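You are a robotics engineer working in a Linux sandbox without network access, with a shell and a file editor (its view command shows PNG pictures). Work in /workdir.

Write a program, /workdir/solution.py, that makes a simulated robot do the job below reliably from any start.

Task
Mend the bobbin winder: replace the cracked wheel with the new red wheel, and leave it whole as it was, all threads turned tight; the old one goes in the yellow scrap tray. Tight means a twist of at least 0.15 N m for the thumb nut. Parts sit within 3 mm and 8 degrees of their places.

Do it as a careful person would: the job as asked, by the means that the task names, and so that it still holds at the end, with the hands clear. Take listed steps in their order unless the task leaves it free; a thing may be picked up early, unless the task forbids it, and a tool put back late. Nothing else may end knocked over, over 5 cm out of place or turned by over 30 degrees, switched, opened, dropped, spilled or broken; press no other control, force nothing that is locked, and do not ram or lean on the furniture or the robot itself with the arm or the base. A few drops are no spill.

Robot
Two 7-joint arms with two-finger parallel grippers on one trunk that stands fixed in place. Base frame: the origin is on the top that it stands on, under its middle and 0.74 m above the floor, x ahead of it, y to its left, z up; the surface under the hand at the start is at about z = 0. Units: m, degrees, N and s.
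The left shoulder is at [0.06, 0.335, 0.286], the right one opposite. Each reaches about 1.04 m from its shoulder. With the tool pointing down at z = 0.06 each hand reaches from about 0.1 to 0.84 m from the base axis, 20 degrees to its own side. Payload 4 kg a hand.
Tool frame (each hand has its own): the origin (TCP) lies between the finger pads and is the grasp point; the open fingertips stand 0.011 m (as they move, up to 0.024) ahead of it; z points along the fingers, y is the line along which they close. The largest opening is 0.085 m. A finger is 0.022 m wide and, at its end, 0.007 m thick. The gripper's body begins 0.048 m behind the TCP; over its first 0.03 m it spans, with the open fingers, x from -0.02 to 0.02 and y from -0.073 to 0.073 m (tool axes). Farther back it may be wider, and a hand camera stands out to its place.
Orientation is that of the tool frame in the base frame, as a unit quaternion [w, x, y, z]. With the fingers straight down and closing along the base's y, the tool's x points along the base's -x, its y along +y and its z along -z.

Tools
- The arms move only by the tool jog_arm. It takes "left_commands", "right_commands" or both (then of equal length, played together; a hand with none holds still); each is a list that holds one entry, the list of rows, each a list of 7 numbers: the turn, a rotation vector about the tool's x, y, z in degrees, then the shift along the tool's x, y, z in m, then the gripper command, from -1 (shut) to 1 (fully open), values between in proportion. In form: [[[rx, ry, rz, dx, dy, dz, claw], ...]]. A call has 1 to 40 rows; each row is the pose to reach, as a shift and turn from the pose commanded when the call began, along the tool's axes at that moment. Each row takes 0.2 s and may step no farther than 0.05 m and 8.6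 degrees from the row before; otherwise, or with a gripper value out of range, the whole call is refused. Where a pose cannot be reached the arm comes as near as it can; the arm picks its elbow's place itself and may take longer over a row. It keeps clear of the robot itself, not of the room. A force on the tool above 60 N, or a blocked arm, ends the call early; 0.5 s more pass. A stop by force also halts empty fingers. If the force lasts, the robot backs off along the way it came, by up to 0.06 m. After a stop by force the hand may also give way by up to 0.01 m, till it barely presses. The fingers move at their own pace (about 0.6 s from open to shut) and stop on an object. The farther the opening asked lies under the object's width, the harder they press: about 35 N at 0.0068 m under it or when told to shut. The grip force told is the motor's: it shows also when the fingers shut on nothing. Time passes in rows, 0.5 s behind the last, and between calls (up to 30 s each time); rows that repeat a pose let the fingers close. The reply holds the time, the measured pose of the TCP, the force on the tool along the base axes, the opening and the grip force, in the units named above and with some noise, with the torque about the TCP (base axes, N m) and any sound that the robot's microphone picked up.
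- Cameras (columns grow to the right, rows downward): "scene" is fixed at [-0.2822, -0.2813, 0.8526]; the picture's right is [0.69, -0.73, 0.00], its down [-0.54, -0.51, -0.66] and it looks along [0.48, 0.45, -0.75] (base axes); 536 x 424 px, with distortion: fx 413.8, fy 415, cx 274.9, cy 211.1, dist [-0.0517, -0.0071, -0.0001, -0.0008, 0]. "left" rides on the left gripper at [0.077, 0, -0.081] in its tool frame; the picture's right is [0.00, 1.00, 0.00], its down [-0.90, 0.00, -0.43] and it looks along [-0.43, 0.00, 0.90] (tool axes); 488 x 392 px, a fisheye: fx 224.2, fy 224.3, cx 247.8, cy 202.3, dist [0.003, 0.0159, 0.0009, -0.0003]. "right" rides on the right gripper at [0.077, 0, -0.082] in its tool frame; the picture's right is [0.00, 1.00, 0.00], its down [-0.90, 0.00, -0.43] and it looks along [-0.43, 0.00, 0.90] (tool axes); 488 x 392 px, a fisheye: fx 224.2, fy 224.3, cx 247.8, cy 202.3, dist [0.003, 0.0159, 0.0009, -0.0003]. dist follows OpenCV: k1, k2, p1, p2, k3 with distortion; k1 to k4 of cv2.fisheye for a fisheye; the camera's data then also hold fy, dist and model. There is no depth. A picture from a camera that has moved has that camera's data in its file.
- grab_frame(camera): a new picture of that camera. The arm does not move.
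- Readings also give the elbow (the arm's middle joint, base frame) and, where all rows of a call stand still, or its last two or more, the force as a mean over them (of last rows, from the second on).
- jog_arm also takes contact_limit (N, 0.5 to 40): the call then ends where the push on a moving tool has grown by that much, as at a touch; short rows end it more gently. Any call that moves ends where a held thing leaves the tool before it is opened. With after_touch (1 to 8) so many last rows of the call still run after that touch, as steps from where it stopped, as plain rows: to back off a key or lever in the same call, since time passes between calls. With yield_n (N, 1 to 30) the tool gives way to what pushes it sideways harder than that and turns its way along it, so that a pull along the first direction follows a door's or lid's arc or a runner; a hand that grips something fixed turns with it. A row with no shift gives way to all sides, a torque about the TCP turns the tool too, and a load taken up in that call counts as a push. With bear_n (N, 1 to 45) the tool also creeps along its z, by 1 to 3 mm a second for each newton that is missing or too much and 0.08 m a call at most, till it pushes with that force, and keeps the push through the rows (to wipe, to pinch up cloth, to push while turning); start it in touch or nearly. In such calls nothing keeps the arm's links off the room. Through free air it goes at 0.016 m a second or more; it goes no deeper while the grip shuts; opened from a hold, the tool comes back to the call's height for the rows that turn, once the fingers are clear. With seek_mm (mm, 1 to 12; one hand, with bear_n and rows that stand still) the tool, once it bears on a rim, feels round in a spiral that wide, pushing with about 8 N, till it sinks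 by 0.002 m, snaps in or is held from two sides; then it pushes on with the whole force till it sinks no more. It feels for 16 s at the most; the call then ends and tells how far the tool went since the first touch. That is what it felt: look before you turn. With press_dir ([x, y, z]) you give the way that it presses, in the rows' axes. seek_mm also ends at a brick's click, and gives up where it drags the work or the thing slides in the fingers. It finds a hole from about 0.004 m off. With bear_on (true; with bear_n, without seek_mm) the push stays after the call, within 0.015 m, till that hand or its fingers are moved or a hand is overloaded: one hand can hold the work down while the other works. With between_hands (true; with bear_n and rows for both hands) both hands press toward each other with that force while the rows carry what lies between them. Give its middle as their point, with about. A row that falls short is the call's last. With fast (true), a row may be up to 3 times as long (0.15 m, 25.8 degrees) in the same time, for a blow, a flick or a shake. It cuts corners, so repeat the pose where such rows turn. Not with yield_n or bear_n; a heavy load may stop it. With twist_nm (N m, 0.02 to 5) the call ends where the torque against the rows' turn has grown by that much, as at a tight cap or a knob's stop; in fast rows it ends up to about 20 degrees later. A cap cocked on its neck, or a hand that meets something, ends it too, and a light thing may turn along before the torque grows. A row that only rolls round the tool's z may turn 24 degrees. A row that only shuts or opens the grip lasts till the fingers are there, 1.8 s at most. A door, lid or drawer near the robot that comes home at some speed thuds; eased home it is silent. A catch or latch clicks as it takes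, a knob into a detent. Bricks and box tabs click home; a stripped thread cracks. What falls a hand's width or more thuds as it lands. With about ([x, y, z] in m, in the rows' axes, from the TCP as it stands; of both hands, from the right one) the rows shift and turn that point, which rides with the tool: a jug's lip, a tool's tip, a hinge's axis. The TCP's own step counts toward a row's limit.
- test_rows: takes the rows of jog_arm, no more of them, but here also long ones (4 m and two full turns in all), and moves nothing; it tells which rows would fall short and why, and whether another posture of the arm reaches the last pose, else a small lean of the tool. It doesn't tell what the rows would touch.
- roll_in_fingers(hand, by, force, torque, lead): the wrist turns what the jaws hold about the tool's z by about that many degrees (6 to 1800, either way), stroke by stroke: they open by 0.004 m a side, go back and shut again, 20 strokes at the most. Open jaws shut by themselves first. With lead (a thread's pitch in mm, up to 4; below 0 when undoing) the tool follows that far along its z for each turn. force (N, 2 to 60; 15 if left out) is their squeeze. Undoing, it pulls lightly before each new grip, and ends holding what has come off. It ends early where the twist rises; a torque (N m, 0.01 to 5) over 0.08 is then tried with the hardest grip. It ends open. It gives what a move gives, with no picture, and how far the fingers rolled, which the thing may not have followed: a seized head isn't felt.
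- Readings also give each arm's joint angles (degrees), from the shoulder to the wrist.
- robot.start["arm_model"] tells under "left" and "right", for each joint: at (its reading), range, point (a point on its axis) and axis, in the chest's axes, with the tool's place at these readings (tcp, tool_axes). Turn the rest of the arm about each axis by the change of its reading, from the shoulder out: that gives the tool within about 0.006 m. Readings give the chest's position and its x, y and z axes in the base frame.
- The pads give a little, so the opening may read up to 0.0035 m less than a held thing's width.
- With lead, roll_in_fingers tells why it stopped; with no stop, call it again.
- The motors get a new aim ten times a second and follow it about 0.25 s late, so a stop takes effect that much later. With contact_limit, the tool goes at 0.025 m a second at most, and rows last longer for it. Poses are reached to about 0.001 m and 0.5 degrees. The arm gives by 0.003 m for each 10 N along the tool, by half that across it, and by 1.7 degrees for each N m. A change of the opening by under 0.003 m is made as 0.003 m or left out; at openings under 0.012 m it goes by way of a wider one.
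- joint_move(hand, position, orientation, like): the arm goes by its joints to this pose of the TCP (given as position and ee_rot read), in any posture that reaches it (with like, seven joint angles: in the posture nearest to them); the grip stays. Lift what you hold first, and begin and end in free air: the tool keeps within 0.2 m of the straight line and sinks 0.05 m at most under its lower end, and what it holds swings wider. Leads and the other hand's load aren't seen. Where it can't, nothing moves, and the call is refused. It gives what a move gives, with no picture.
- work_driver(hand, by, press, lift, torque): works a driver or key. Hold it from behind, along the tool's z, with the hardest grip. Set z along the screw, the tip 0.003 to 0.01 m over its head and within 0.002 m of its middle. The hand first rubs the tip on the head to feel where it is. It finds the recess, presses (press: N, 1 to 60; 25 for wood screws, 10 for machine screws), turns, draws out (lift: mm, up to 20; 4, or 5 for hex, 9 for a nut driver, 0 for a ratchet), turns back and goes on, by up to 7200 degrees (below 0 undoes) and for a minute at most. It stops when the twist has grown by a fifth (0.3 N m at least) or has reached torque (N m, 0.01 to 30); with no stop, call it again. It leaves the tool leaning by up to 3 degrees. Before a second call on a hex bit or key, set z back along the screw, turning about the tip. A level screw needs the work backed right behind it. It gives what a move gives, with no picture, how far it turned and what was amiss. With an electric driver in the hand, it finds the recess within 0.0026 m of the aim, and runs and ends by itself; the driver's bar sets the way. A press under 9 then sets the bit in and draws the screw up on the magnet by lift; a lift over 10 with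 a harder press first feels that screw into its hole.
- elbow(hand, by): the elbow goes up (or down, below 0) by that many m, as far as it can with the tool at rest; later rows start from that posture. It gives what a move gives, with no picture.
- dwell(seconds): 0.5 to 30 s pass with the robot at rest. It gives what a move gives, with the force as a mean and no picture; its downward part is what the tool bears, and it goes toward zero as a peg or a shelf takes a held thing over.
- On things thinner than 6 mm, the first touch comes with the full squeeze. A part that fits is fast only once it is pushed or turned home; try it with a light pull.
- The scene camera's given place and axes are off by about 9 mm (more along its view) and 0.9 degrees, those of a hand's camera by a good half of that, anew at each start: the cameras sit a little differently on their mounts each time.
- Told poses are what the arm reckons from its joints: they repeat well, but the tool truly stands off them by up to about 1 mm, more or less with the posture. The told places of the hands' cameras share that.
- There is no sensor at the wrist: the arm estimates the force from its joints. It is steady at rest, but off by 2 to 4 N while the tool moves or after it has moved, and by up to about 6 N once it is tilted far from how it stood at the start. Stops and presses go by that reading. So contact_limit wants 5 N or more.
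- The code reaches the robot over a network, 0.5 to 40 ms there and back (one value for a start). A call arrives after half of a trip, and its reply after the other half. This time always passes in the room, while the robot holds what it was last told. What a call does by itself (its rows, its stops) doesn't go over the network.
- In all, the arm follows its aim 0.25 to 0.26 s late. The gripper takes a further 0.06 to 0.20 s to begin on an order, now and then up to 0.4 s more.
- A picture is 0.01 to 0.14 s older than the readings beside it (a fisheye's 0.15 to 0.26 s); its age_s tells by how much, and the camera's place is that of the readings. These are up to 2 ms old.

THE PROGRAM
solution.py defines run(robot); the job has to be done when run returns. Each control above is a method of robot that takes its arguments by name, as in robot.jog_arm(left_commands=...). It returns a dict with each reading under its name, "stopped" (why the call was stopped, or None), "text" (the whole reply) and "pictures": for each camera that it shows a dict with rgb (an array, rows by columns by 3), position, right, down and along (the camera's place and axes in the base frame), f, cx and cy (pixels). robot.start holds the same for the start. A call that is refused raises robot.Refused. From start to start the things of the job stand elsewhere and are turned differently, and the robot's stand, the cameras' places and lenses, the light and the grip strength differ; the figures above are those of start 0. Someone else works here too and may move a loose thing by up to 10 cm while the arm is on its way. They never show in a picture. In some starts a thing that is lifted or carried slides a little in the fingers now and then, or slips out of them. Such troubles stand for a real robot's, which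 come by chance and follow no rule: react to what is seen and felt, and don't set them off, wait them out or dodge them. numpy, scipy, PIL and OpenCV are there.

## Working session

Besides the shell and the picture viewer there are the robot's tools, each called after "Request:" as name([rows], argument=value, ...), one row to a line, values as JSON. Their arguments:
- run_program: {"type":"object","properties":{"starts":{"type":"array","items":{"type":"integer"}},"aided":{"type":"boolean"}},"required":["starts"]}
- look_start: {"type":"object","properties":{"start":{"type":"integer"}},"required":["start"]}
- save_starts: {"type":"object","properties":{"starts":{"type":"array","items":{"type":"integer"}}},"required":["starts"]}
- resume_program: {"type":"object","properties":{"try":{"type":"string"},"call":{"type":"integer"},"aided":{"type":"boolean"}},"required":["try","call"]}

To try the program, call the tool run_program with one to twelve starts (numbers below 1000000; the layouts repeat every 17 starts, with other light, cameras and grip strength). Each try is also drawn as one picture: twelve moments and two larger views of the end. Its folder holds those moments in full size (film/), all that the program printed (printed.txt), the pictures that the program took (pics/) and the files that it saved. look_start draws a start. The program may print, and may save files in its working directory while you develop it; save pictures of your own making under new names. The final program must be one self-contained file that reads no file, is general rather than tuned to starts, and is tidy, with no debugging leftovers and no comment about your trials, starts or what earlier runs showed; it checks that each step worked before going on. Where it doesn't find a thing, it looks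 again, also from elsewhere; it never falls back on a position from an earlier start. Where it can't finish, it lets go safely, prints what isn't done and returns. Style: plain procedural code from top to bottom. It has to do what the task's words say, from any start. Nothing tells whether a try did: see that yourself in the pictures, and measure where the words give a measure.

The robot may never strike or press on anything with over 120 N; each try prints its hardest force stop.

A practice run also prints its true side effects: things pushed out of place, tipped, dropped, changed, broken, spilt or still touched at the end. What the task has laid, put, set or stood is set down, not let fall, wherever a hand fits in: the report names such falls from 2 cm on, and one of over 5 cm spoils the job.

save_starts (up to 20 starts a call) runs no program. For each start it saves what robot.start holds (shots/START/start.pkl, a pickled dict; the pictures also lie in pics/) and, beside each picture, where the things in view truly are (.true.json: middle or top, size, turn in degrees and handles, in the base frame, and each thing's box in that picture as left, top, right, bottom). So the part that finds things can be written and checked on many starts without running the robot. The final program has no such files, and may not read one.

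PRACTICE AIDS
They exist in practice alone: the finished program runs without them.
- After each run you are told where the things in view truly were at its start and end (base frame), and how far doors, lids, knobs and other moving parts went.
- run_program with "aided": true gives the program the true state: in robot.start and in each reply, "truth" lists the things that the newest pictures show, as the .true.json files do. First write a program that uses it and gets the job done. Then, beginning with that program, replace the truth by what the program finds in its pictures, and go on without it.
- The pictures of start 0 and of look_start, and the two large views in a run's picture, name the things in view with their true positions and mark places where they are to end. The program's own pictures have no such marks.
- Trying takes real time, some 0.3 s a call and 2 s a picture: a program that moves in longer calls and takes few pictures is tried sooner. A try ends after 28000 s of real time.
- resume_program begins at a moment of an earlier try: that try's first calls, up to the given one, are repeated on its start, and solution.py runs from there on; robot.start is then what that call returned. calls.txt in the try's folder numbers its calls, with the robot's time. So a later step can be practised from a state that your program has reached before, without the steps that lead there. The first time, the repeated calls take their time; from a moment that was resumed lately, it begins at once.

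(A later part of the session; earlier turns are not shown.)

```bash
cd /workdir && python3 -c "
from PIL import Image
ims=[Image.open(f'runs/037_start2024/pics/{n}_left.png') for n in (198,201,204,209,212,215)]
W,H=ims[0].size
o=Image.new('RGB',(3*W,2*H))
for i,m in enumerate(ims): o.paste(m,((i%3)*W,(i//3)*H))
o.save('/tmp/m2024.png')
" && cat src/s2_vision.py
```

```text
# ---------------------------------------------------------------- plane geometry

def wrap(angle):
    return (angle + 180) % 360 - 180


def heading(angle):
    return np.stack([np.cos(np.radians(angle)), np.sin(np.radians(angle))], -1)


def bearing(vector):
    return np.degrees(np.arctan2(vector[..., 1], vector[..., 0]))


def apart(a, b):
    return float(np.hypot(a[0] - b[0], a[1] - b[1]))


def placed(places, points):
    """Points given in a thing's own frame, in the base frame, for one place or a list of them."""
    x, y, z, yaw = np.moveaxis(np.asarray(places)[..., None, :4], -1, 0)
    c, s = np.cos(np.radians(yaw)), np.sin(np.radians(yaw))
    u, v, w = np.asarray(points, x.dtype).T
    return np.stack([x + c * u - s * v, y + s * u + c * v, z + w], -1)


def grid(*ticks):
    return np.stack(np.meshgrid(*ticks, indexing="ij"), -1).reshape(-1, len(ticks))


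def batches(rows, size=2000):
    return np.array_split(rows, len(rows) // size + 1)


# ---------------------------------------------------------------- what the things look like

WOOD, RED, TEAL, YELLOW, PALE, GREY, DARK = range(7)


def circle(radius, z, count=16, at=(0, 0)):
    """Rows of point, outward normal and the widest probe that still fits the outline."""
    normals = heading(np.arange(count) * 360 / count)
    return np.array([[*(at + radius * n), z, *n, 0, 0.7 * radius] for n in normals])


def oblong(half_x, half_y, z, count_x, count_y):
    span = 0.5 * min(half_x, half_y)
    along = lambda half, count: (np.arange(count) + 0.5) * 2 * half / count - half
    return np.array(
        [[x, s * half_y, z, 0, s, 0, span] for x in along(half_x, count_x) for s in (-1, 1)]
        + [[s * half_x, y, z, s, 0, 0, span] for y in along(half_y, count_y) for s in (-1, 1)])


def template(edges, colours, feet=()):
    """Edges and feet are (outline, weight), at the top and at the bottom of a wall; they show where
    the wall or the face beside it is turned to the camera. Colours are (outline, colour, weight)."""
    outlines = [(rows, weight, 1) for rows, weight in edges] + [(rows, weight, -1) for rows, weight in feet]
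    rows = np.vstack([rows for rows, _, _ in outlines])
    return SimpleNamespace(
        points=rows[:, :3], walls=rows[:, 3:6], across=rows[:, 3:6], spans=rows[:, 6],
        faces=np.vstack([np.tile([0, 0, up], (len(r), 1)) for r, _, up in outlines]),
        weights=np.concatenate([np.full(len(r), weight / len(r)) for r, weight, _ in outlines]),
        colours=colours, radius=np.hypot(rows[:, 0], rows[:, 1]).max())


def disc(radius, height, bore, chamfer=0.0, colours=(), rings=()):
    edges = [(circle(radius - chamfer, height, 24), 2), (circle(bore, height, 12), 1), *rings]
    return template(edges, colours, feet=[(circle(radius, 0, 24), 1)])


def with_colours(shape, colours, seen):
    return SimpleNamespace(**{**vars(shape), "colours": [*shape.colours, *colours], "seen": seen})


def tipped(radius, height, colour, tilt, edges=(), feet=()):
    """A disc, maybe with further outlines, tipped about the y axis through its middle onto z = 0."""
    shape = template([(circle(radius, height / 2, 20), 1), *edges], [], [(circle(radius, -height / 2, 20), 1), *feet])
    turn = Rotation.from_euler("y", tilt, degrees=True).apply
    middle = np.array([0, 0, -turn(shape.points)[:, 2].min()])
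    colours = [(turn(circle(0.6 * radius, 0, 8)[:, :3]) + middle, colour, 0.3),
               (circle(1.3 * radius + 0.008, 0), WOOD, 0.2)]
    return SimpleNamespace(**{
        **vars(shape), "tilt": tilt, "seen": 0.8, "points": turn(shape.points) + middle, "colours": colours,
        "walls": turn(shape.walls), "faces": turn(shape.faces), "across": turn(shape.walls + shape.faces) / 2 ** 0.5})


def leaning(rows, foot):
    """Rows drawn on a flat sheet, stood up at 60 degrees on its edge y = -foot."""
    tilt = Rotation.from_euler("x", 60, degrees=True)
    points = tilt.apply(rows[:, :3] + [0, foot, 0])
    return np.column_stack([points, tilt.apply(rows[:, 3:6]), rows[:, 6]])


HANDLE_AT = (0, -0.0145)
COVER_HOLES = [(-0.09, 0.0038), (-0.029, 0.006), (0.016, 0.0125), (0.043, 0.0045), (0.09, 0.0038)]

BOBBIN = disc(0.0102, 0.011, 0.003)
NUT = disc(0.0132, 0.0145, 0.0024, 0.001)
OLD_WHEEL = disc(0.017, 0.012, 0.003, 0, [(circle(0.014, 0.012), DARK, 0.2)], [(circle(0.011, 0.012), 2)])
NEW_WHEEL = disc(0.017, 0.012, 0.003, 0, [(circle(0.014, 0.012), RED, 0.6)], [(circle(0.011, 0.012), 2)])
CRANK = template(
    [(circle(0.022, 0.0095, 32), 3), (circle(0.0047, 0.031, 12, HANDLE_AT), 0.7)],
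    [(circle(0.015, 0.01), DARK, 0.3), (circle(0.003, 0.031, 6, HANDLE_AT), YELLOW, 0.15)],
    feet=[(circle(0.022, 0, 32), 3)])
COLLAR = template([(circle(0.008, 0.0145), 1)], [])
BOBBIN_TIPPED = [tipped(0.0102, 0.011, RED, 90)]
NUT_TIPPED = [tipped(0.013, 0.0105, GREY, 90, feet=[(circle(0.008, -0.0092), 1)])]
OLD_WHEEL_TIPPED = [tipped(0.017, 0.012, DARK, 90)]
NEW_WHEEL_TIPPED = [tipped(0.017, 0.012, RED, 90)]
CRANK_TIPPED = [tipped(0.022, 0.01, DARK, tilt, edges=[(circle(0.0047, 0.026, 8, (x, 0)), 0.3)])
                for tilt, x in ((95, 0.0145), (144, -0.0145))]
COVER = template(
    [(oblong(0.104, 0.022, 0.009, 24, 4), 3)]
    + [(circle(radius, 0.009, 12, (u, 0)), 0.7) for u, radius in COVER_HOLES],
    [(oblong(0.099, 0.017, 0.009, 12, 0), PALE, 0.3)])
WINDER = template(
    [(oblong(0.110, 0.035, 0.012, 8, 0), 1), (oblong(0.104, 0.022, 0.043, 8, 0), 1),
     (circle(0.022, 0.053, 12, (-0.029, 0)), 1.5), (circle(0.0125, 0.043, 8, (0.016, 0)), 0.5)],
    [(oblong(0.105, 0.029, 0.012, 8, 0), TEAL, 0.5), (oblong(0.105, 0.029, 0.012, 8, 0), WOOD, -0.4),
     (oblong(0.1, 0.015, 0.043, 8, 0), PALE, 0.4), (oblong(0.15, 0.065, 0, 6, 2), WOOD, 0.5),
     (circle(0.011, 0.056, 6, (-0.029, 0)), DARK, 0.2)])
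TRAY = template(
    [(oblong(0.055, 0.045, 0.025, 6, 5), 1)],
    [(oblong(0.048, 0.038, 0.02, 4, 3), YELLOW, 0.7), (oblong(0.068, 0.058, 0.02, 4, 3), YELLOW, -0.7)])
LEAFLET = template(
    [(leaning(oblong(0.21, 0.148, 0, 10, 7), 0.148), 1)],
    [(leaning(oblong(0.195, 0.133, 0, 8, 6), 0.148), PALE, 0.7),
     (leaning(oblong(0.23, 0.168, 0, 8, 6), 0.148), PALE, -0.7)])


# ---------------------------------------------------------------- finding things in pictures

def ramp(value, low, high):
    return np.clip((value - low) / (high - low), 0, 1)


def project(view, points):
    """Fisheye pixel columns and rows of base-frame points."""
    rays = (points - view.position).astype(np.float32) @ view.axes.astype(np.float32)
    x, y, z = np.moveaxis(rays, -1, 0)
    side = np.sqrt(x * x + y * y) + np.float32(1e-9)
    angle = np.arctan2(side, z)
    scale = angle * np.polyval(view.lens, angle * angle) / side
    return view.cx + view.fx * scale * x, view.cy + view.fy * scale * y


def sample(view, image, points, outside=0.0):
    columns, rows = project(view, points)
    return cv2.remap(image, columns, rows, cv2.INTER_LINEAR, borderValue=(outside,) * 4)


def remounted(position, axes, mount):
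    """A camera's place and axes, corrected by a shift and a turn in its own frame."""
    return position + axes @ mount[:3], axes @ Rotation.from_rotvec(mount[3:]).as_matrix()


def make_view(picture, mount):
    """A hand camera's picture with its pose and maps of the colours, told apart from the wood's."""
    told = (np.array(picture["position"]),
            np.column_stack([picture["right"], picture["down"], picture["along"]]))
    view = SimpleNamespace(
        told=told, lens=np.float32([*picture["dist"][::-1], 1]), fx=float(picture["f"]),
        fy=float(picture["fy"]), cx=float(picture["cx"]), cy=float(picture["cy"]))
    view.position, view.axes = remounted(*told, mount)
    rgb = cv2.GaussianBlur(np.float32(picture["rgb"]), (0, 0), 0.7)
    view.shades = np.log(rgb + 25)
    red, green, blue = np.moveaxis(np.log(rgb + 12), -1, 0)
    tints = np.dstack([red - green, green - blue, green])
    ticks = np.linspace(-0.2, 0.2, 25)
    below = sample(view, tints, (grid(ticks, ticks, [0]) + [*view.position[:2], 0])[None])[0]
    woody = np.all((below > [0.08, 0.28, 4.1]) & (below < [0.6, 1.1, 5.6]), axis=1)
    wood = np.median(below[woody], axis=0) if woody.sum() > 20 else [0.25, 0.45, 4.8]
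    redder, yellower, lighter = np.moveaxis(tints - np.float32(wood), -1, 0)
    view.colours = {
        WOOD: ramp(abs(redder), 0.18, 0.1) * ramp(abs(yellower - 0.04), 0.26, 0.17)
        * ramp(lighter, -1.3, -1.0),
        RED: ramp(redder, 0.15, 0.35),
        TEAL: ramp(redder, -0.22, -0.35),
        YELLOW: ramp(yellower, 0.12, 0.3),
        PALE: ramp(yellower, -0.1, -0.2) * ramp(lighter, -0.6, -0.3),
        GREY: ramp(yellower, -0.1, -0.22) * ramp(lighter, -1.1, -0.8),
        DARK: ramp(lighter, -0.4, -0.9)}
    return view


def rate(view, shape, places, slack):
    """How well the picture shows the thing at each of the places, give or take the slack."""
    pixel = np.linalg.norm(view.position - places[:, :3].mean(axis=0)) / view.fx
    probes = shape.across * np.minimum(max(0.6 * slack, pixel), shape.spans)[:, None]
    inner, outer = placed(places, shape.points - probes), placed(places, shape.points + probes)
    step = sample(view, view.shades, inner, np.nan) - sample(view, view.shades, outer, np.nan)
    contrast = np.nan_to_num(np.sqrt(np.einsum("ijk,ijk->ij", step, step)))
    (c, s), (x, y, z) = heading(places[:, 3]).T, (view.position - places[:, :3]).T
    camera = np.column_stack([c * x + s * y, c * y - s * x, z])
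    facing = lambda normals: camera @ normals.T > np.sum(shape.points * normals, axis=1)
    weights = shape.weights * (facing(shape.walls) | facing(shape.faces))
    score = (weights * contrast / (contrast + 0.3)).sum(axis=1) / weights.sum(axis=1)
    for rows, colour, weight in shape.colours:
        score += weight * sample(view, view.colours[colour], placed(places, rows[:, :3])).mean(axis=1)
    return score


def rate_all(views, shape, places, slack):
    """The mean over the two pictures that show the thing best."""
    scores = [[rate(view, shape, batch, slack) for view in views] for batch in batches(np.float32(places))]
    return np.sort(np.hstack(scores), axis=0)[-2:].mean(axis=0)


def locate(views, shape, guess, reach, step, allowed=lambda places: np.full(len(places), True)):
    """The best allowed place within reach (x, y, z, yaw) of the guess, and its score.

    The best few places of a grid, `step` apart, each climb uphill in ever finer steps.
    """
    guess, reach = np.array(guess, float), np.array(reach, float)
    steps = np.array([step, step, step, np.degrees(step / shape.radius)]) * (reach > 0)
    counts = [int(np.ceil(r / s)) if s else 0 for r, s in zip(reach, steps)]
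    places = guess + grid(*[np.linspace(-r, r, 2 * n + 1) for r, n in zip(reach, counts)])
    places = np.vstack([batch[allowed(batch)] for batch in batches(places)])
    if not len(places):
        return guess, 0.0
    places = places[np.argsort(-rate_all(views, shape, places, step))[:3000]]
    best = []
    while len(places) and len(best) < 24:
        best.append(places[0])
        places = places[np.any(abs(places - places[0]) > 1.5 * steps, axis=1)]
    best, moves = np.array(best), grid(*[(0, -1, 1) if s else (0,) for s in steps])
    for shrink in np.repeat(0.5 ** np.arange(1, 6), 2):
        nearby = best[:, None] + moves * steps * shrink
        scores = rate_all(views, shape, nearby.reshape(-1, 4), step * shrink).reshape(len(best), -1)
        scores -= np.any(abs(nearby - guess) > reach + steps, axis=-1)
        scores -= ~allowed(nearby.reshape(-1, 4)).reshape(scores.shape)
        keep = np.argsort(-scores.max(axis=1))[:max(3, len(best) * 3 // 4)]
        best = nearby[keep, scores[keep].argmax(axis=1)]
    return best[0], float(scores.max())


def best_of(sightings):
    return max(sightings, key=lambda sighting: sighting[1])
```

View /tmp/m2024.png

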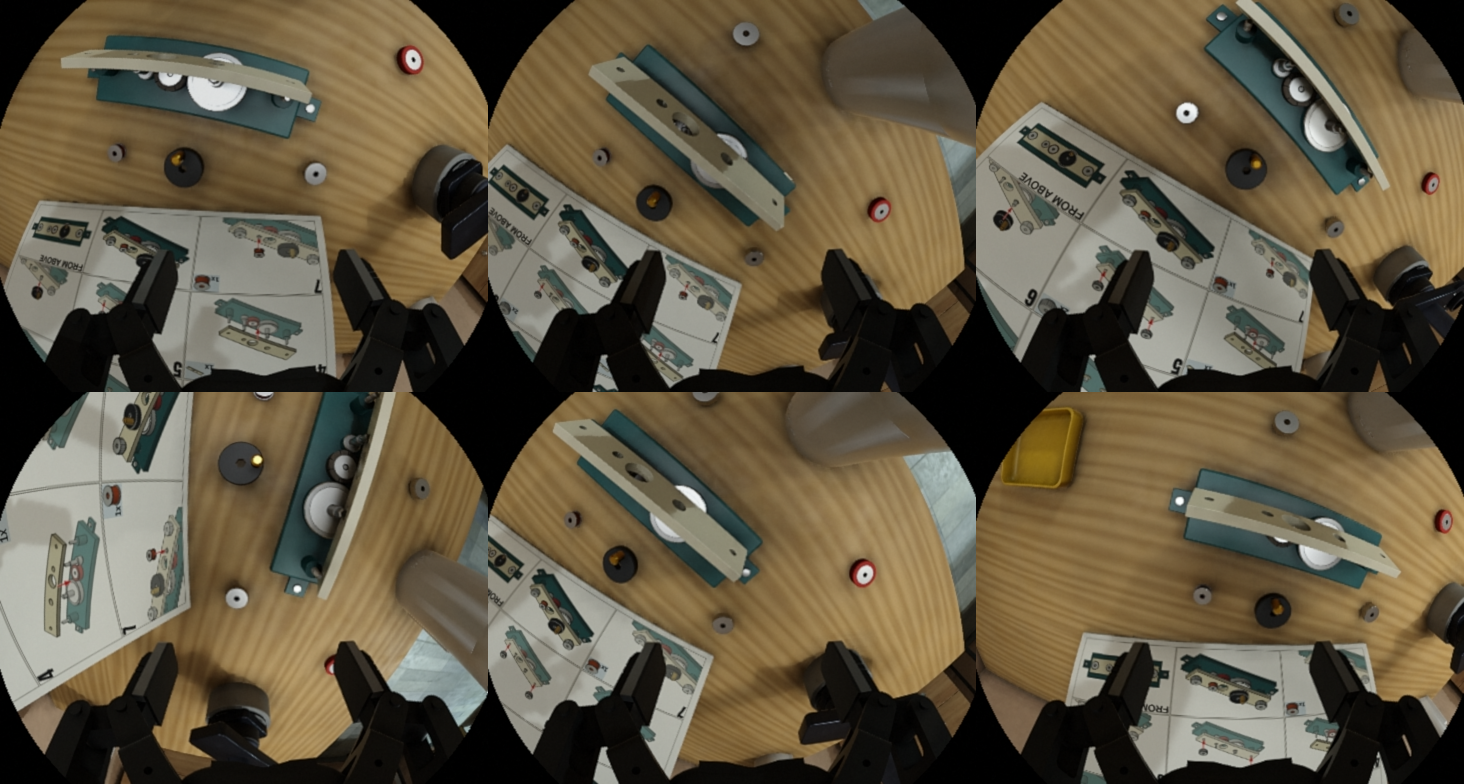

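```bash
cd /workdir && cat src/s1_head.py; cat dev.py; cat build.sh
```

```text
"""Mend the bobbin winder: strip it, swap the cracked wheel for the red one, and rebuild it.

Lengths are in metres and angles in degrees, in the base frame. The place of a thing is
(x, y, z of its underside, yaw). The pose of a hand is (x, y, z of the TCP, yaw, pitch): yaw is
the heading of the tool's x axis, and with pitch 0 the fingers point straight down.
"""
from types import SimpleNamespace

import cv2
import numpy as np
from scipy.optimize import least_squares
from scipy.sparse.csgraph import dijkstra
from scipy.spatial.distance import cdist
from scipy.spatial.transform import Rotation


import numpy as np, cv2, json, glob, time, sys
from cam import load
from mont import mont
def module(*parts):
    g={}
    exec(''.join(open('/workdir/src/'+p).read() for p in parts),g); return g
def draw(g,view,rgb,shape,place,scale=3,size=None,colour=(0,255,0)):
    P=g['placed'](np.array(place,float),shape.points); u,v=g['project'](view,P)
    im=cv2.resize(rgb[:,:,::-1],None,fx=scale,fy=scale,interpolation=cv2.INTER_CUBIC)
    for a,b in zip(u,v): cv2.circle(im,(int((a+.5)*scale*16-8),int((b+.5)*scale*16-8)),14,colour,-1,cv2.LINE_AA,4)
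    if size:
        cx,cy=int(u.mean()*scale),int(v.mean()*scale); w,h=size
        im=cv2.copyMakeBorder(im,h,h,w,w,0)[max(0,cy+h-h//2):cy+h+h//2,max(0,cx+w-w//2):cx+w+w//2]
    return im
#!/bin/bash
cd /workdir/src; cat s1_head.py s2_vision.py s3_motion.py s4_job.py > ../solution.py
[ "$1" = final ] || cat dbg.py >> ../solution.py
[ "$1" = harness ] && cat harness.py >> ../solution.py
cd ..; python3 -c "compile(open('solution.py').read(),'s','exec')" && wc -l solution.py
```

```bash
cd /workdir && cat src/s3_motion.py
```

```text
# ---------------------------------------------------------------- the parts

def part(shape, seen, width, height, seat=None, engages=0.0, length=0.0, grip=0, facets=15, turns=0,
         metal=False, tipped=()):
    """A part's template and the score at which it counts as seen; its width in the jaws and its
    height; its seat (along the winder, height) and how far it slides onto its pin there; the yaw
    of its grip against the winder's, and the angle to the next grip; and how far round its yaw
    has to be looked for."""
    half = width / 2
    rim = oblong(length / 2, half, 0, 9, 2) if length else circle(half, 0, 8)
    around = oblong(length / 2 + 0.01, half + 0.012, 0, 9, 1) if length else circle(1.3 * half + 0.008, 0)
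    face = lambda colour: [(circle(0.6 * half, height, 8), colour, 0.3)] if metal else []
    return SimpleNamespace(
        shape=shape, seen=seen, on_heap=with_colours(shape, face(PALE), seen + 0.1 + 0.25 * metal),
        on_table=with_colours(shape, [(around, WOOD, 0.3), *face(GREY)], seen + 0.38 + 0.2 * metal),
        lump=template([(circle(half, half), 1)], [(circle(0.4 * half, half, 8), WOOD, -0.6), (around, WOOD, 0.6)]),
        rim=rim[:, :3], width=width, height=height, seat=seat, engages=engages, length=length,
        grip=grip, facets=facets, turns=turns, tipped=tipped)


PARTS = {
    "bobbin": part(BOBBIN, 0.3, 0.020, 0.012, (0.043, 0.044), 0.013, metal=True, tipped=BOBBIN_TIPPED),
    "crank": part(CRANK, 0.6, 0.040, 0.032, (-0.029, 0.044), 0.010, grip=90, facets=60, turns=180,
                  tipped=CRANK_TIPPED),
    "first nut": part(NUT, 0.3, 0.026, 0.015, (-0.090, 0.043), 0.009, metal=True, tipped=NUT_TIPPED),
    "second nut": part(NUT, 0.3, 0.026, 0.015, (0.090, 0.043), 0.009, metal=True, tipped=NUT_TIPPED),
    "cover": part(COVER, 0.45, 0.044, 0.009, (0.0, 0.034), 0.023, length=0.208, facets=180, turns=180),
    "cracked wheel": part(OLD_WHEEL, 0.45, 0.034, 0.012, (0.016, 0.014), 0.012, tipped=OLD_WHEEL_TIPPED),
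    "red wheel": part(NEW_WHEEL, 0.6, 0.034, 0.012, (0.016, 0.014), 0.012, tipped=NEW_WHEEL_TIPPED)}
THINGS = {**PARTS, "tray": part(TRAY, 0.55, 0.09, 0.025, length=0.11, turns=90)}
NUTS = ("first nut", "second nut")
CRANK_IN_JAWS = 0.0406
TRAY_FLOOR = 0.004
THREAD_PITCH = 0.001
THREAD_LENGTH = 0.006


class Setback(Exception):
    """A step has gone wrong and may be tried again."""


class NoRoom(Setback):
    """There is no free spot for the part in the hand."""


class Stuck(Exception):
    """The job cannot go on."""


# ---------------------------------------------------------------- room to move

SHOULDERS = {"left": np.array([0.06, 0.333, 0.286]), "right": np.array([0.06, -0.333, 0.286])}
UPPER_ARM, FOREARM, WRIST_TO_TCP = 0.42, 0.314, 0.31
CAMERA_AT = np.array([0.077, 0, -0.081])
WIDE_OPEN, EMPTY = 0.085, 0.005
HIGH = 0.37
BENCH_HALVES = (0.59, 0.455)
MAP_CORNER, MAP_CELL, MAP_SIZE = np.array([-0.2, -0.7]), 0.004, (225, 350)


def block(place, x, y, half_x, half_y, rounding, top):
    """An upright box with rounded corners that stands on the table."""
    return [*placed(place, [[x, y, 0]])[0, :2], place[3], half_x, half_y, rounding, place[2] + top]


def blocks_of(name, place):
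    if name == "winder":
        pins = [(-0.09, 0.008, 0.034), (0.09, 0.008, 0.034), (-0.09, 0.003, 0.052), (0.09, 0.003, 0.052),
                (-0.029, 0.028, 0.026), (-0.029, 0.005, 0.054), (0.016, 0.003, 0.026),
                (0.043, 0.009, 0.026), (0.043, 0.003, 0.057)]
        return [block(place, 0, 0, 0.11, 0.037, 0, 0.012), block(place, 0, 0, 0.129, 0.009, 0, 0.006),
                *[block(place, u, 0, 0, 0, radius, top) for u, radius, top in pins]]
    if name == "tray":
        return [block(place, 0, 0, 0.055, 0.045, 0, TRAY_FLOOR),
                *[block(place, s * 0.0535, 0, 0.0015, 0.045, 0, 0.025) for s in (-1, 1)],
                *[block(place, 0, s * 0.0435, 0.055, 0.0015, 0, 0.025) for s in (-1, 1)]]
    if name == "leaflet":
        return [block(place, 0, (0.2 + front) / 2, 0.215, (0.2 - front) / 2, 0, min(0.27, 1.73 * front + 0.03))
                for front in np.arange(0, 0.15, 0.02)]
    thing = PARTS[name]
    if thing.length:
        return [block(place, 0, 0, thing.length / 2, thing.width / 2, 0, thing.height)]
    return [block(place, 0, 0, 0, 0, thing.width / 2, thing.height)]


def walls(job):
    """The arms keep to the stretch of bench round the winder, as walls may lie beyond it."""
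    winder = job.places.get("winder")
    sides = [(s * (BENCH_HALVES[0] + 1), 0) for s in (-1, 1)] + [(0, s * (BENCH_HALVES[1] + 1)) for s in (-1, 1)]
    return [block(winder, x, y, 1, 1, 0, 1) for x, y in sides if winder is not None]


def obstacles(job, skip=()):
    """The robot's own columns and all that is known. The hands keep high until the winder is found."""
    mast = [[0, 0, 0, 0, 0, 0.05, 0.1], [-0.02, -0.005, 0, 0.06, 0, 0.03, 0.9]]
    columns = [[*shoulder[:2], 0, 0, 0, 0.055, 0.7] for shoulder in SHOULDERS.values()]
    things = [row for name, place in job.places.items() if name not in skip for row in blocks_of(name, place)]
    return np.array(mast + columns + (walls(job) + things or [[0, 0, 0, 2, 2, 0, 0.29]]))


def beside(points, blocks):
    """Level distance of each point from each block; below zero inside."""
    points, blocks = np.float32(points), np.float32(blocks)
    x, y = points[..., None, 0] - blocks[:, 0], points[..., None, 1] - blocks[:, 1]
    c, s = heading(blocks[:, 2]).T
    u, v = abs(c * x + s * y) - blocks[:, 3], abs(c * y - s * x) - blocks[:, 4]
    return outside_corner(u, v) - blocks[:, 5]


def outside_corner(u, v):
    """Signed distance from the quarter plane where u and v are below zero."""
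    return np.sqrt(np.maximum(u, 0) ** 2 + np.maximum(v, 0) ** 2) + np.minimum(np.maximum(u, v), 0)


def surface_under(points, blocks, within=0.0):
    return np.max((beside(points, blocks) < within) * blocks[:, 6], axis=-1)


def bare_room(job, points):
    """How far each point is from anything that did not look like bare table at first."""
    cells = np.clip(np.round((points[..., :2] - MAP_CORNER) / MAP_CELL).astype(int), 0, np.array(MAP_SIZE) - 1)
    return job.bare[cells[..., 0], cells[..., 1]]


def tool_axes(poses):
    (cy, sy), (cp, sp) = np.moveaxis(heading(poses[..., 3]), -1, 0), np.moveaxis(heading(poses[..., 4]), -1, 0)
    x, z = np.stack([cp * cy, cp * sy, sp], -1), np.stack([sp * cy, sp * sy, -cp], -1)
    return np.stack([x, np.cross(z, x), z], -1)


def tips_ahead(opening):
    return np.interp(opening, [0.026, 0.044, 0.06, WIDE_OPEN], [0.0242, 0.0224, 0.0195, 0.0112])


def hand_balls(arm, opening):
    """The hand and its load as balls (x, y, z, radius) in the tool frame."""
    half, tip = opening / 2, tips_ahead(opening)
    finger = [(0.007, half + 0.004, tip - 0.004, 0.004), (-0.007, half + 0.004, tip - 0.004, 0.004),
              (0, half + 0.005, tip - 0.02, 0.011), (0, half + 0.012, tip - 0.045, 0.018),
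              (0, 0.046, -0.065, 0.028)]
    balls = [(x, s * y, z, radius) for x, y, z, radius in finger for s in (-1, 1)]
    balls += [(0.08, 0, -0.09, 0.028)] + [(0, 0, z, 0.047) for z in (-0.11, -0.17, -0.24, -0.31)]
    if arm.load:
        rim = placed([0.0, 0, -arm.load.droop, arm.load.turn], PARTS[arm.load.name].rim) * [1, -1, -1]
        balls += [(*point, 0) for point in rim + arm.load.offset]
    return np.array(balls)


def gaps(poses, balls, blocks):
    """How far the hand is from each block at each of the poses."""
    balls, blocks, rows = np.float32(balls), np.float32(blocks), []
    for batch in batches(np.float32(poses), 100):
        points = batch[:, None, :3] + balls[:, :3] @ tool_axes(batch).transpose(0, 2, 1)
        rows.append((outside_corner(beside(points, blocks), points[..., 2:] - blocks[:, 6]) - balls[:, 3:]).min(axis=1))
    return np.vstack(rows)


def clearance(poses, balls, blocks):
    return gaps(poses, balls, blocks).min(axis=1)


def wrists(arm, poses):
    return poses[..., :3] - WRIST_TO_TCP * tool_axes(poses)[..., 2] - arm.shoulder


def wrist_turn(arm, poses):
    """The hand's yaw against the line from its shoulder: about the angle of the last joint."""
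    return wrap(poses[..., 3] - bearing(wrists(arm, poses)))


def unwound(arm, poses):
    """The poses with yaws between which the wrist can turn without passing its stop."""
    poses = np.array(poses)
    poses[:, 3] = bearing(wrists(arm, poses)) + wrist_turn(arm, poses)
    return poses


def in_reach(job, arm, poses):
    """Whether the arm can take the poses without leaning backward, with its elbow up and off the
    walls, and with its wrist clear of the other shoulder. The hand has to stay bent down from the
    forearm, as the elbow swings far out where the wrist is straight."""
    wrist, tool = wrists(arm, poses), tool_axes(poses)[..., 2]
    span = np.linalg.norm(wrist, axis=-1)
    bend = np.arccos(np.clip((UPPER_ARM ** 2 + span ** 2 - FOREARM ** 2) / (2 * UPPER_ARM * span), -1, 1))
    rise = np.arcsin(wrist[..., 2:] / span[..., None]) + bend[..., None]
    elbow = UPPER_ARM * np.concatenate([np.cos(rise) * heading(bearing(wrist)), np.sin(rise)], -1)
    forearm, sideways = (wrist - elbow) / FOREARM, heading(bearing(wrist) + 90)
    to_the_side = lambda vectors: np.sum(vectors[..., :2] * sideways, axis=-1)
    bent_down = to_the_side(np.cross(forearm, tool)) - 0.4 * abs(to_the_side(tool))
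    elbow_room = beside(arm.shoulder + elbow, np.reshape(walls(job), (-1, 7))).min(axis=-1, initial=1)
    wrist_room = np.hypot(wrist[..., 0], wrist[..., 1] + 2 * arm.shoulder[1])
    return ((span > 0.25) & (span < 0.722) & (rise[..., 0] < np.radians(88)) & (elbow_room > 0.11)
            & (wrist_room > 0.121) & (bent_down > 0.08) & (np.sum(forearm * tool, -1) > np.cos(np.radians(112)))
            & (abs(wrist_turn(arm, poses)) < 160))


# ---------------------------------------------------------------- moving a hand

def make_arm(robot, name):
    arm = SimpleNamespace(robot=robot, name=name, shoulder=SHOULDERS[name], opening=WIDE_OPEN,
                          load=None, mount=np.zeros(6), calibrated=False, trail=[])
    take_reading(arm, robot.start, 1)
    return arm


def take_reading(arm, reply, trust):
    """Note the measured pose, and draw the reckoned commanded pose that much toward it."""
    w, x, y, z = reply[arm.name + "_ee_rot"]
    arm.position, arm.rotation = np.array(reply[arm.name + "_position"]), Rotation.from_quat([x, y, z, w])
    arm.width, arm.elbow = reply[arm.name + "_gripper_width"], np.array(reply[arm.name + "_elbow"])
    if trust == 1:
        arm.aim = arm.position, arm.rotation
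    elif trust:
        shift, turn = arm.position - arm.aim[0], (arm.rotation * arm.aim[1].inv()).as_rotvec()
        trust = 1 if np.linalg.norm(shift) > 0.0018 or np.linalg.norm(turn) > 0.02 else trust
        arm.aim = arm.aim[0] + trust * shift, Rotation.from_rotvec(trust * turn) * arm.aim[1]


def pose_of(position, rotation):
    axes = rotation.as_matrix()
    return np.array([*position, bearing(axes[:, 1]) + 90, np.degrees(np.arcsin(axes[2, 0]))])


def measured(arm):
    return pose_of(arm.position, arm.rotation)


def raised(pose, by):
    return pose + np.array([0, 0, by, 0, 0])


def at_height(pose, z):
    return np.array([pose[0], pose[1], z, pose[3], pose[4]])


def path(arm, corners, step=0.03, turn=8.0):
    """The poses of rows that run through the corners."""
    corners, poses = unwound(arm, corners), []
    for start, end in zip(corners, corners[1:]):
        change = end - start
        count = np.ceil(max(np.linalg.norm(change[:3]) / step, np.linalg.norm(change[3:]) / turn, 1e-6))
        poses += [start + change * (i + 1) / count for i in range(int(count))]
    return np.array(poses)


def rows_for(arm, poses, opening):
    position, rotation = arm.aim
    turns = (rotation.inv() * Rotation.from_matrix(tool_axes(poses))).as_rotvec(degrees=True)
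    shifts = rotation.inv().apply(poses[:, :3] - position)
    return np.column_stack([turns, shifts, np.full(len(poses), 2 * opening / WIDE_OPEN - 1)]).tolist()


def jog(arm, rows, trust, **options):
    reply = arm.robot.jog_arm(**{arm.name + "_commands": [rows]}, **options)
    position, rotation = arm.aim
    arm.aim = position + rotation.apply(rows[-1][3:6]), rotation * Rotation.from_rotvec(rows[-1][:3], degrees=True)
    cut_short = reply["stopped"] or "out of reach" in reply["text"] or "bear_n" in options
    take_reading(arm, reply, 1 if cut_short else trust)
    return reply["stopped"]


def still_rows(arm, count):
    return [[0.0] * 6 + [2 * arm.opening / WIDE_OPEN - 1]] * count


def follow(job, arm, poses, opening=None, free=True, **options):
    """Set the grip, then run through the poses. Tells why the arm stopped early, if it did."""
    lead, stopped = 0, None
    if opening is not None and opening != arm.opening:
        arm.opening, lead = opening, 1
    while (len(poses) or lead) and not stopped:
        batch, poses = poses[:40 - lead], poses[40 - lead:]
        rows = still_rows(arm, lead) + (rows_for(arm, batch, arm.opening) if len(batch) else [])
        stopped, lead = jog(arm, rows, 0.4 if free else 0, **options), 0
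        check_load(job, arm)
    return stopped


def astray(job, name, what):
    """Note that a thing may now lie anywhere near its last place, and give the setback for it."""
    job.threaded.pop(name, None)
    job.seated.discard(name)
    job.lost.add(name)
    return Setback(f"the {name} {what}")


def check_load(job, arm):
    if arm.load and arm.width < (EMPTY if arm.load.askew else PARTS[arm.load.name].width - 0.006):
        name, place = arm.load.name, load_place(arm)
        place[2] = min(place[2], surface_under(place, obstacles(job)))
        job.places[name], arm.load = place, None
        raise astray(job, name, "slipped out of the fingers")


def load_place(arm):
    return np.array([*(arm.position + arm.rotation.apply(arm.load.offset)), measured(arm)[3] + arm.load.turn])


def grip(job, arm, opening):
    follow(job, arm, [], opening, free=False)


def move(job, arm, corners, opening=None, step=0.03):
    """Go through the corners in free air, with a short rest at each."""
    poses = path(arm, [pose_of(*arm.aim), *np.repeat(corners, 2, axis=0)], step)
    if follow(job, arm, poses, opening) or np.linalg.norm(arm.position - corners[-1][:3]) > 0.008:
        raise Setback(f"the {arm.name} hand did not get where it was sent")


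def feel(job, arm, corner, end, limit, slow=0.0015):
    """Go to the corner and, slowly, on to the end, but stop at a touch. Tells if it touched."""
    poses = np.vstack([path(arm, [pose_of(*arm.aim), corner], 0.005), path(arm, [corner, end], slow)])
    return bool(follow(job, arm, poses, free=False, contact_limit=limit))


def raise_elbow(job, arm, leeway=0.06):
    """The elbow creeps sideways as the wrist turns, toward whatever stands beside the bench."""
    sideways = heading(bearing(wrists(arm, measured(arm))) + 90)
    if abs((arm.elbow - arm.shoulder)[:2] @ sideways) > leeway:
        take_reading(arm, arm.robot.elbow(hand=arm.name, by=0.3), 0.4)
        check_load(job, arm)


def rise(job, arm, z):
    """Go straight up to a height, as far as the arm can."""
    here = pose_of(*arm.aim)
    follow(job, arm, path(arm, [here, at_height(here, max(here[2], z))], 0.012))


# ---------------------------------------------------------------- finding the way

def scatter(job, ends, count):
    """Random poses about the way between two poses."""
    shares = np.clip(job.chance.uniform(-0.3, 1.3, (count, 4)), 0, 1)[:, [0, 0, 1, 2, 3]]
    spread = job.chance.choice([0, 0.3, 1], (count, 3))[:, [0, 0, 1, 2, 2]] * [0.11, 0.11, 0.12, 70, 0]
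    strays = spread * job.chance.normal(size=(count, 5))
    strays[:, 2] = abs(strays[:, 2])
    return ends[0] + shares * (ends[1] - ends[0]) + strays


def find_route(job, arm, goal, opening, count):
    """The corners of the cheapest clear way to the goal, or None. They are chosen from so many
    random poses and from the corners of the hand's earlier ways.

    A way costs more where room is scarce and where a load is carried high or off the bare table.
    """
    balls, blocks = hand_balls(arm, opening), obstacles(job)
    ends = unwound(arm, [pose_of(*arm.aim), goal])
    least = np.minimum(0.005, gaps(ends, balls, blocks).min(axis=0) - 0.002)
    vias = unwound(arm, np.vstack([scatter(job, ends, count), *arm.trail[-count // 3:]]))
    nodes = np.vstack([ends, vias[in_reach(job, arm, vias) & (clearance(vias, balls, blocks) > 0.005)]])
    scaled = nodes * [1, 1, 1, 0.0016, 0.005]
    lengths = cdist(scaled, scaled)
    linked = np.argsort(np.argsort(lengths, axis=1), axis=1) < 12
    linked[:2] = True
    starts, stops = np.nonzero(np.triu(linked | linked.T, 1))
    counts = (lengths[starts, stops] / 0.012).astype(int) + 1
    legs = np.repeat(np.arange(len(counts)), counts)
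    shares = np.concatenate([(np.arange(n) + 0.5) / n for n in counts])
    poses = nodes[starts[legs]] + shares[:, None] * (nodes[stops] - nodes[starts])[legs]
    rooms = gaps(poses, balls, blocks)
    room = rooms.min(axis=1)
    tolls = 1 + 3 * ramp(room, 0.03, 0.012) + 30 * ramp(room, 0.012, 0.004) + 300 * ~in_reach(job, arm, poses)
    if arm.load:
        open_table = np.minimum(beside(poses, blocks).min(axis=1), bare_room(job, poses))
        tolls += poses[:, 2] / 0.04 + 6 * ramp(open_table, 0.04, 0.01)
    tolls[np.any(rooms < least, axis=1)] = np.inf
    costs = np.full(lengths.shape, np.inf)
    costs[starts, stops] = (lengths[starts, stops] + 1e-6) * np.bincount(legs, tolls) / counts + 0.08
    total, onward = dijkstra(costs, directed=False, indices=1, return_predecessors=True)
    if total[0] > 25:
        return None
    route = [onward[0]]
    while route[-1] != 1:
        route.append(onward[route[-1]])
    return nodes[route]


def robot_agrees(arm, corners):
    poses = path(arm, [pose_of(*arm.aim), *corners], 0.2, 45)
    reply = arm.robot.test_rows(**{arm.name + "_commands": [rows_for(arm, poses, arm.opening)]})
    return "every row is in reach" in reply["text"]


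def travel(job, arm, goal, opening=WIDE_OPEN, lift=0.0):
    """Go to `lift` over the goal, if there is a way there and on down. Tells whether there was."""
    for count in (150, 450):
        corners = find_route(job, arm, raised(goal, lift), arm.width if arm.load else opening, count)
        if corners is not None and robot_agrees(arm, [*corners, goal]):
            route = np.vstack([pose_of(*arm.aim), corners])
            arm.trail += list(corners[:-1])
            for corner in path(arm, route, np.inf, 25 if abs(route[:, 4]).max() > 20 else 65):
                move(job, arm, [corner], *((None, 0.022) if arm.load else (opening, 0.035)))
                raise_elbow(job, arm)
            return True
    return False


def ranked(job, arm, poses, costs, opening, lift, skip=(), least=0.0):
    """Those of the poses that have room and are in reach, the best first. After setbacks the
    order is shuffled a little, so that another try takes another way."""
    turns = wrist_turn(arm, poses)
    costs = costs + (turns / 130) ** 2 + abs(poses[:, 4]) / 15 * (1 + 0.5 * np.sin(np.radians(turns)) ** 2)
    usable = np.flatnonzero(in_reach(job, arm, poses) & in_reach(job, arm, raised(poses, lift)))
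    usable = usable[np.argsort(costs[usable])[:6000]]
    poses, costs = poses[usable], costs[usable]
    balls, blocks = hand_balls(arm, opening), obstacles(job, skip)
    room, body_room = clearance(poses, balls, blocks), clearance(poses, balls[balls[:, 3] > 0.015], blocks)
    costs += 2 * ramp(room, 0.004, -0.002) - 60 * np.minimum(room, 0.012) - 40 * np.minimum(body_room, 0.03)
    costs += 0.3 * max(0, job.setbacks - 1) * job.chance.random(len(costs))
    return poses[room >= least][np.argsort(costs[room >= least])]


def approach(job, arm, poses, costs, opening, lift, skip=(), least=0.0):
    """Go to `lift` over the best of the poses that there is a way to. Gives that pose, or None."""
    poses = ranked(job, arm, poses, costs, opening, lift, skip, least)
    for spacing in np.linspace(0.03, 0.1, 12):
        if not len(poses):
            break
        best = poses[0]
        if travel(job, arm, best, opening, lift):
            return best
        poses = poses[(np.hypot(*(poses[:, :2] - best[:2]).T) > spacing) | (poses[:, 4] != best[4])
                      | (abs(wrap(poses[:, 3] - best[3])) > 20)]
    return None


def go_home(job, arm):
    """Where there is no way home, the hand first backs out along its earlier ways."""
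    retreat = arm.trail[-6:]
    while not travel(job, arm, arm.home):
        if not retreat:
            raise Setback(f"there is no clear way back for the {arm.name} hand")
        travel(job, arm, retreat.pop(), arm.opening)


def use(job, arm):
    """Only one hand at a time is over the table."""
    if job.active is not arm:
        go_home(job, job.active)
        job.active = arm
```

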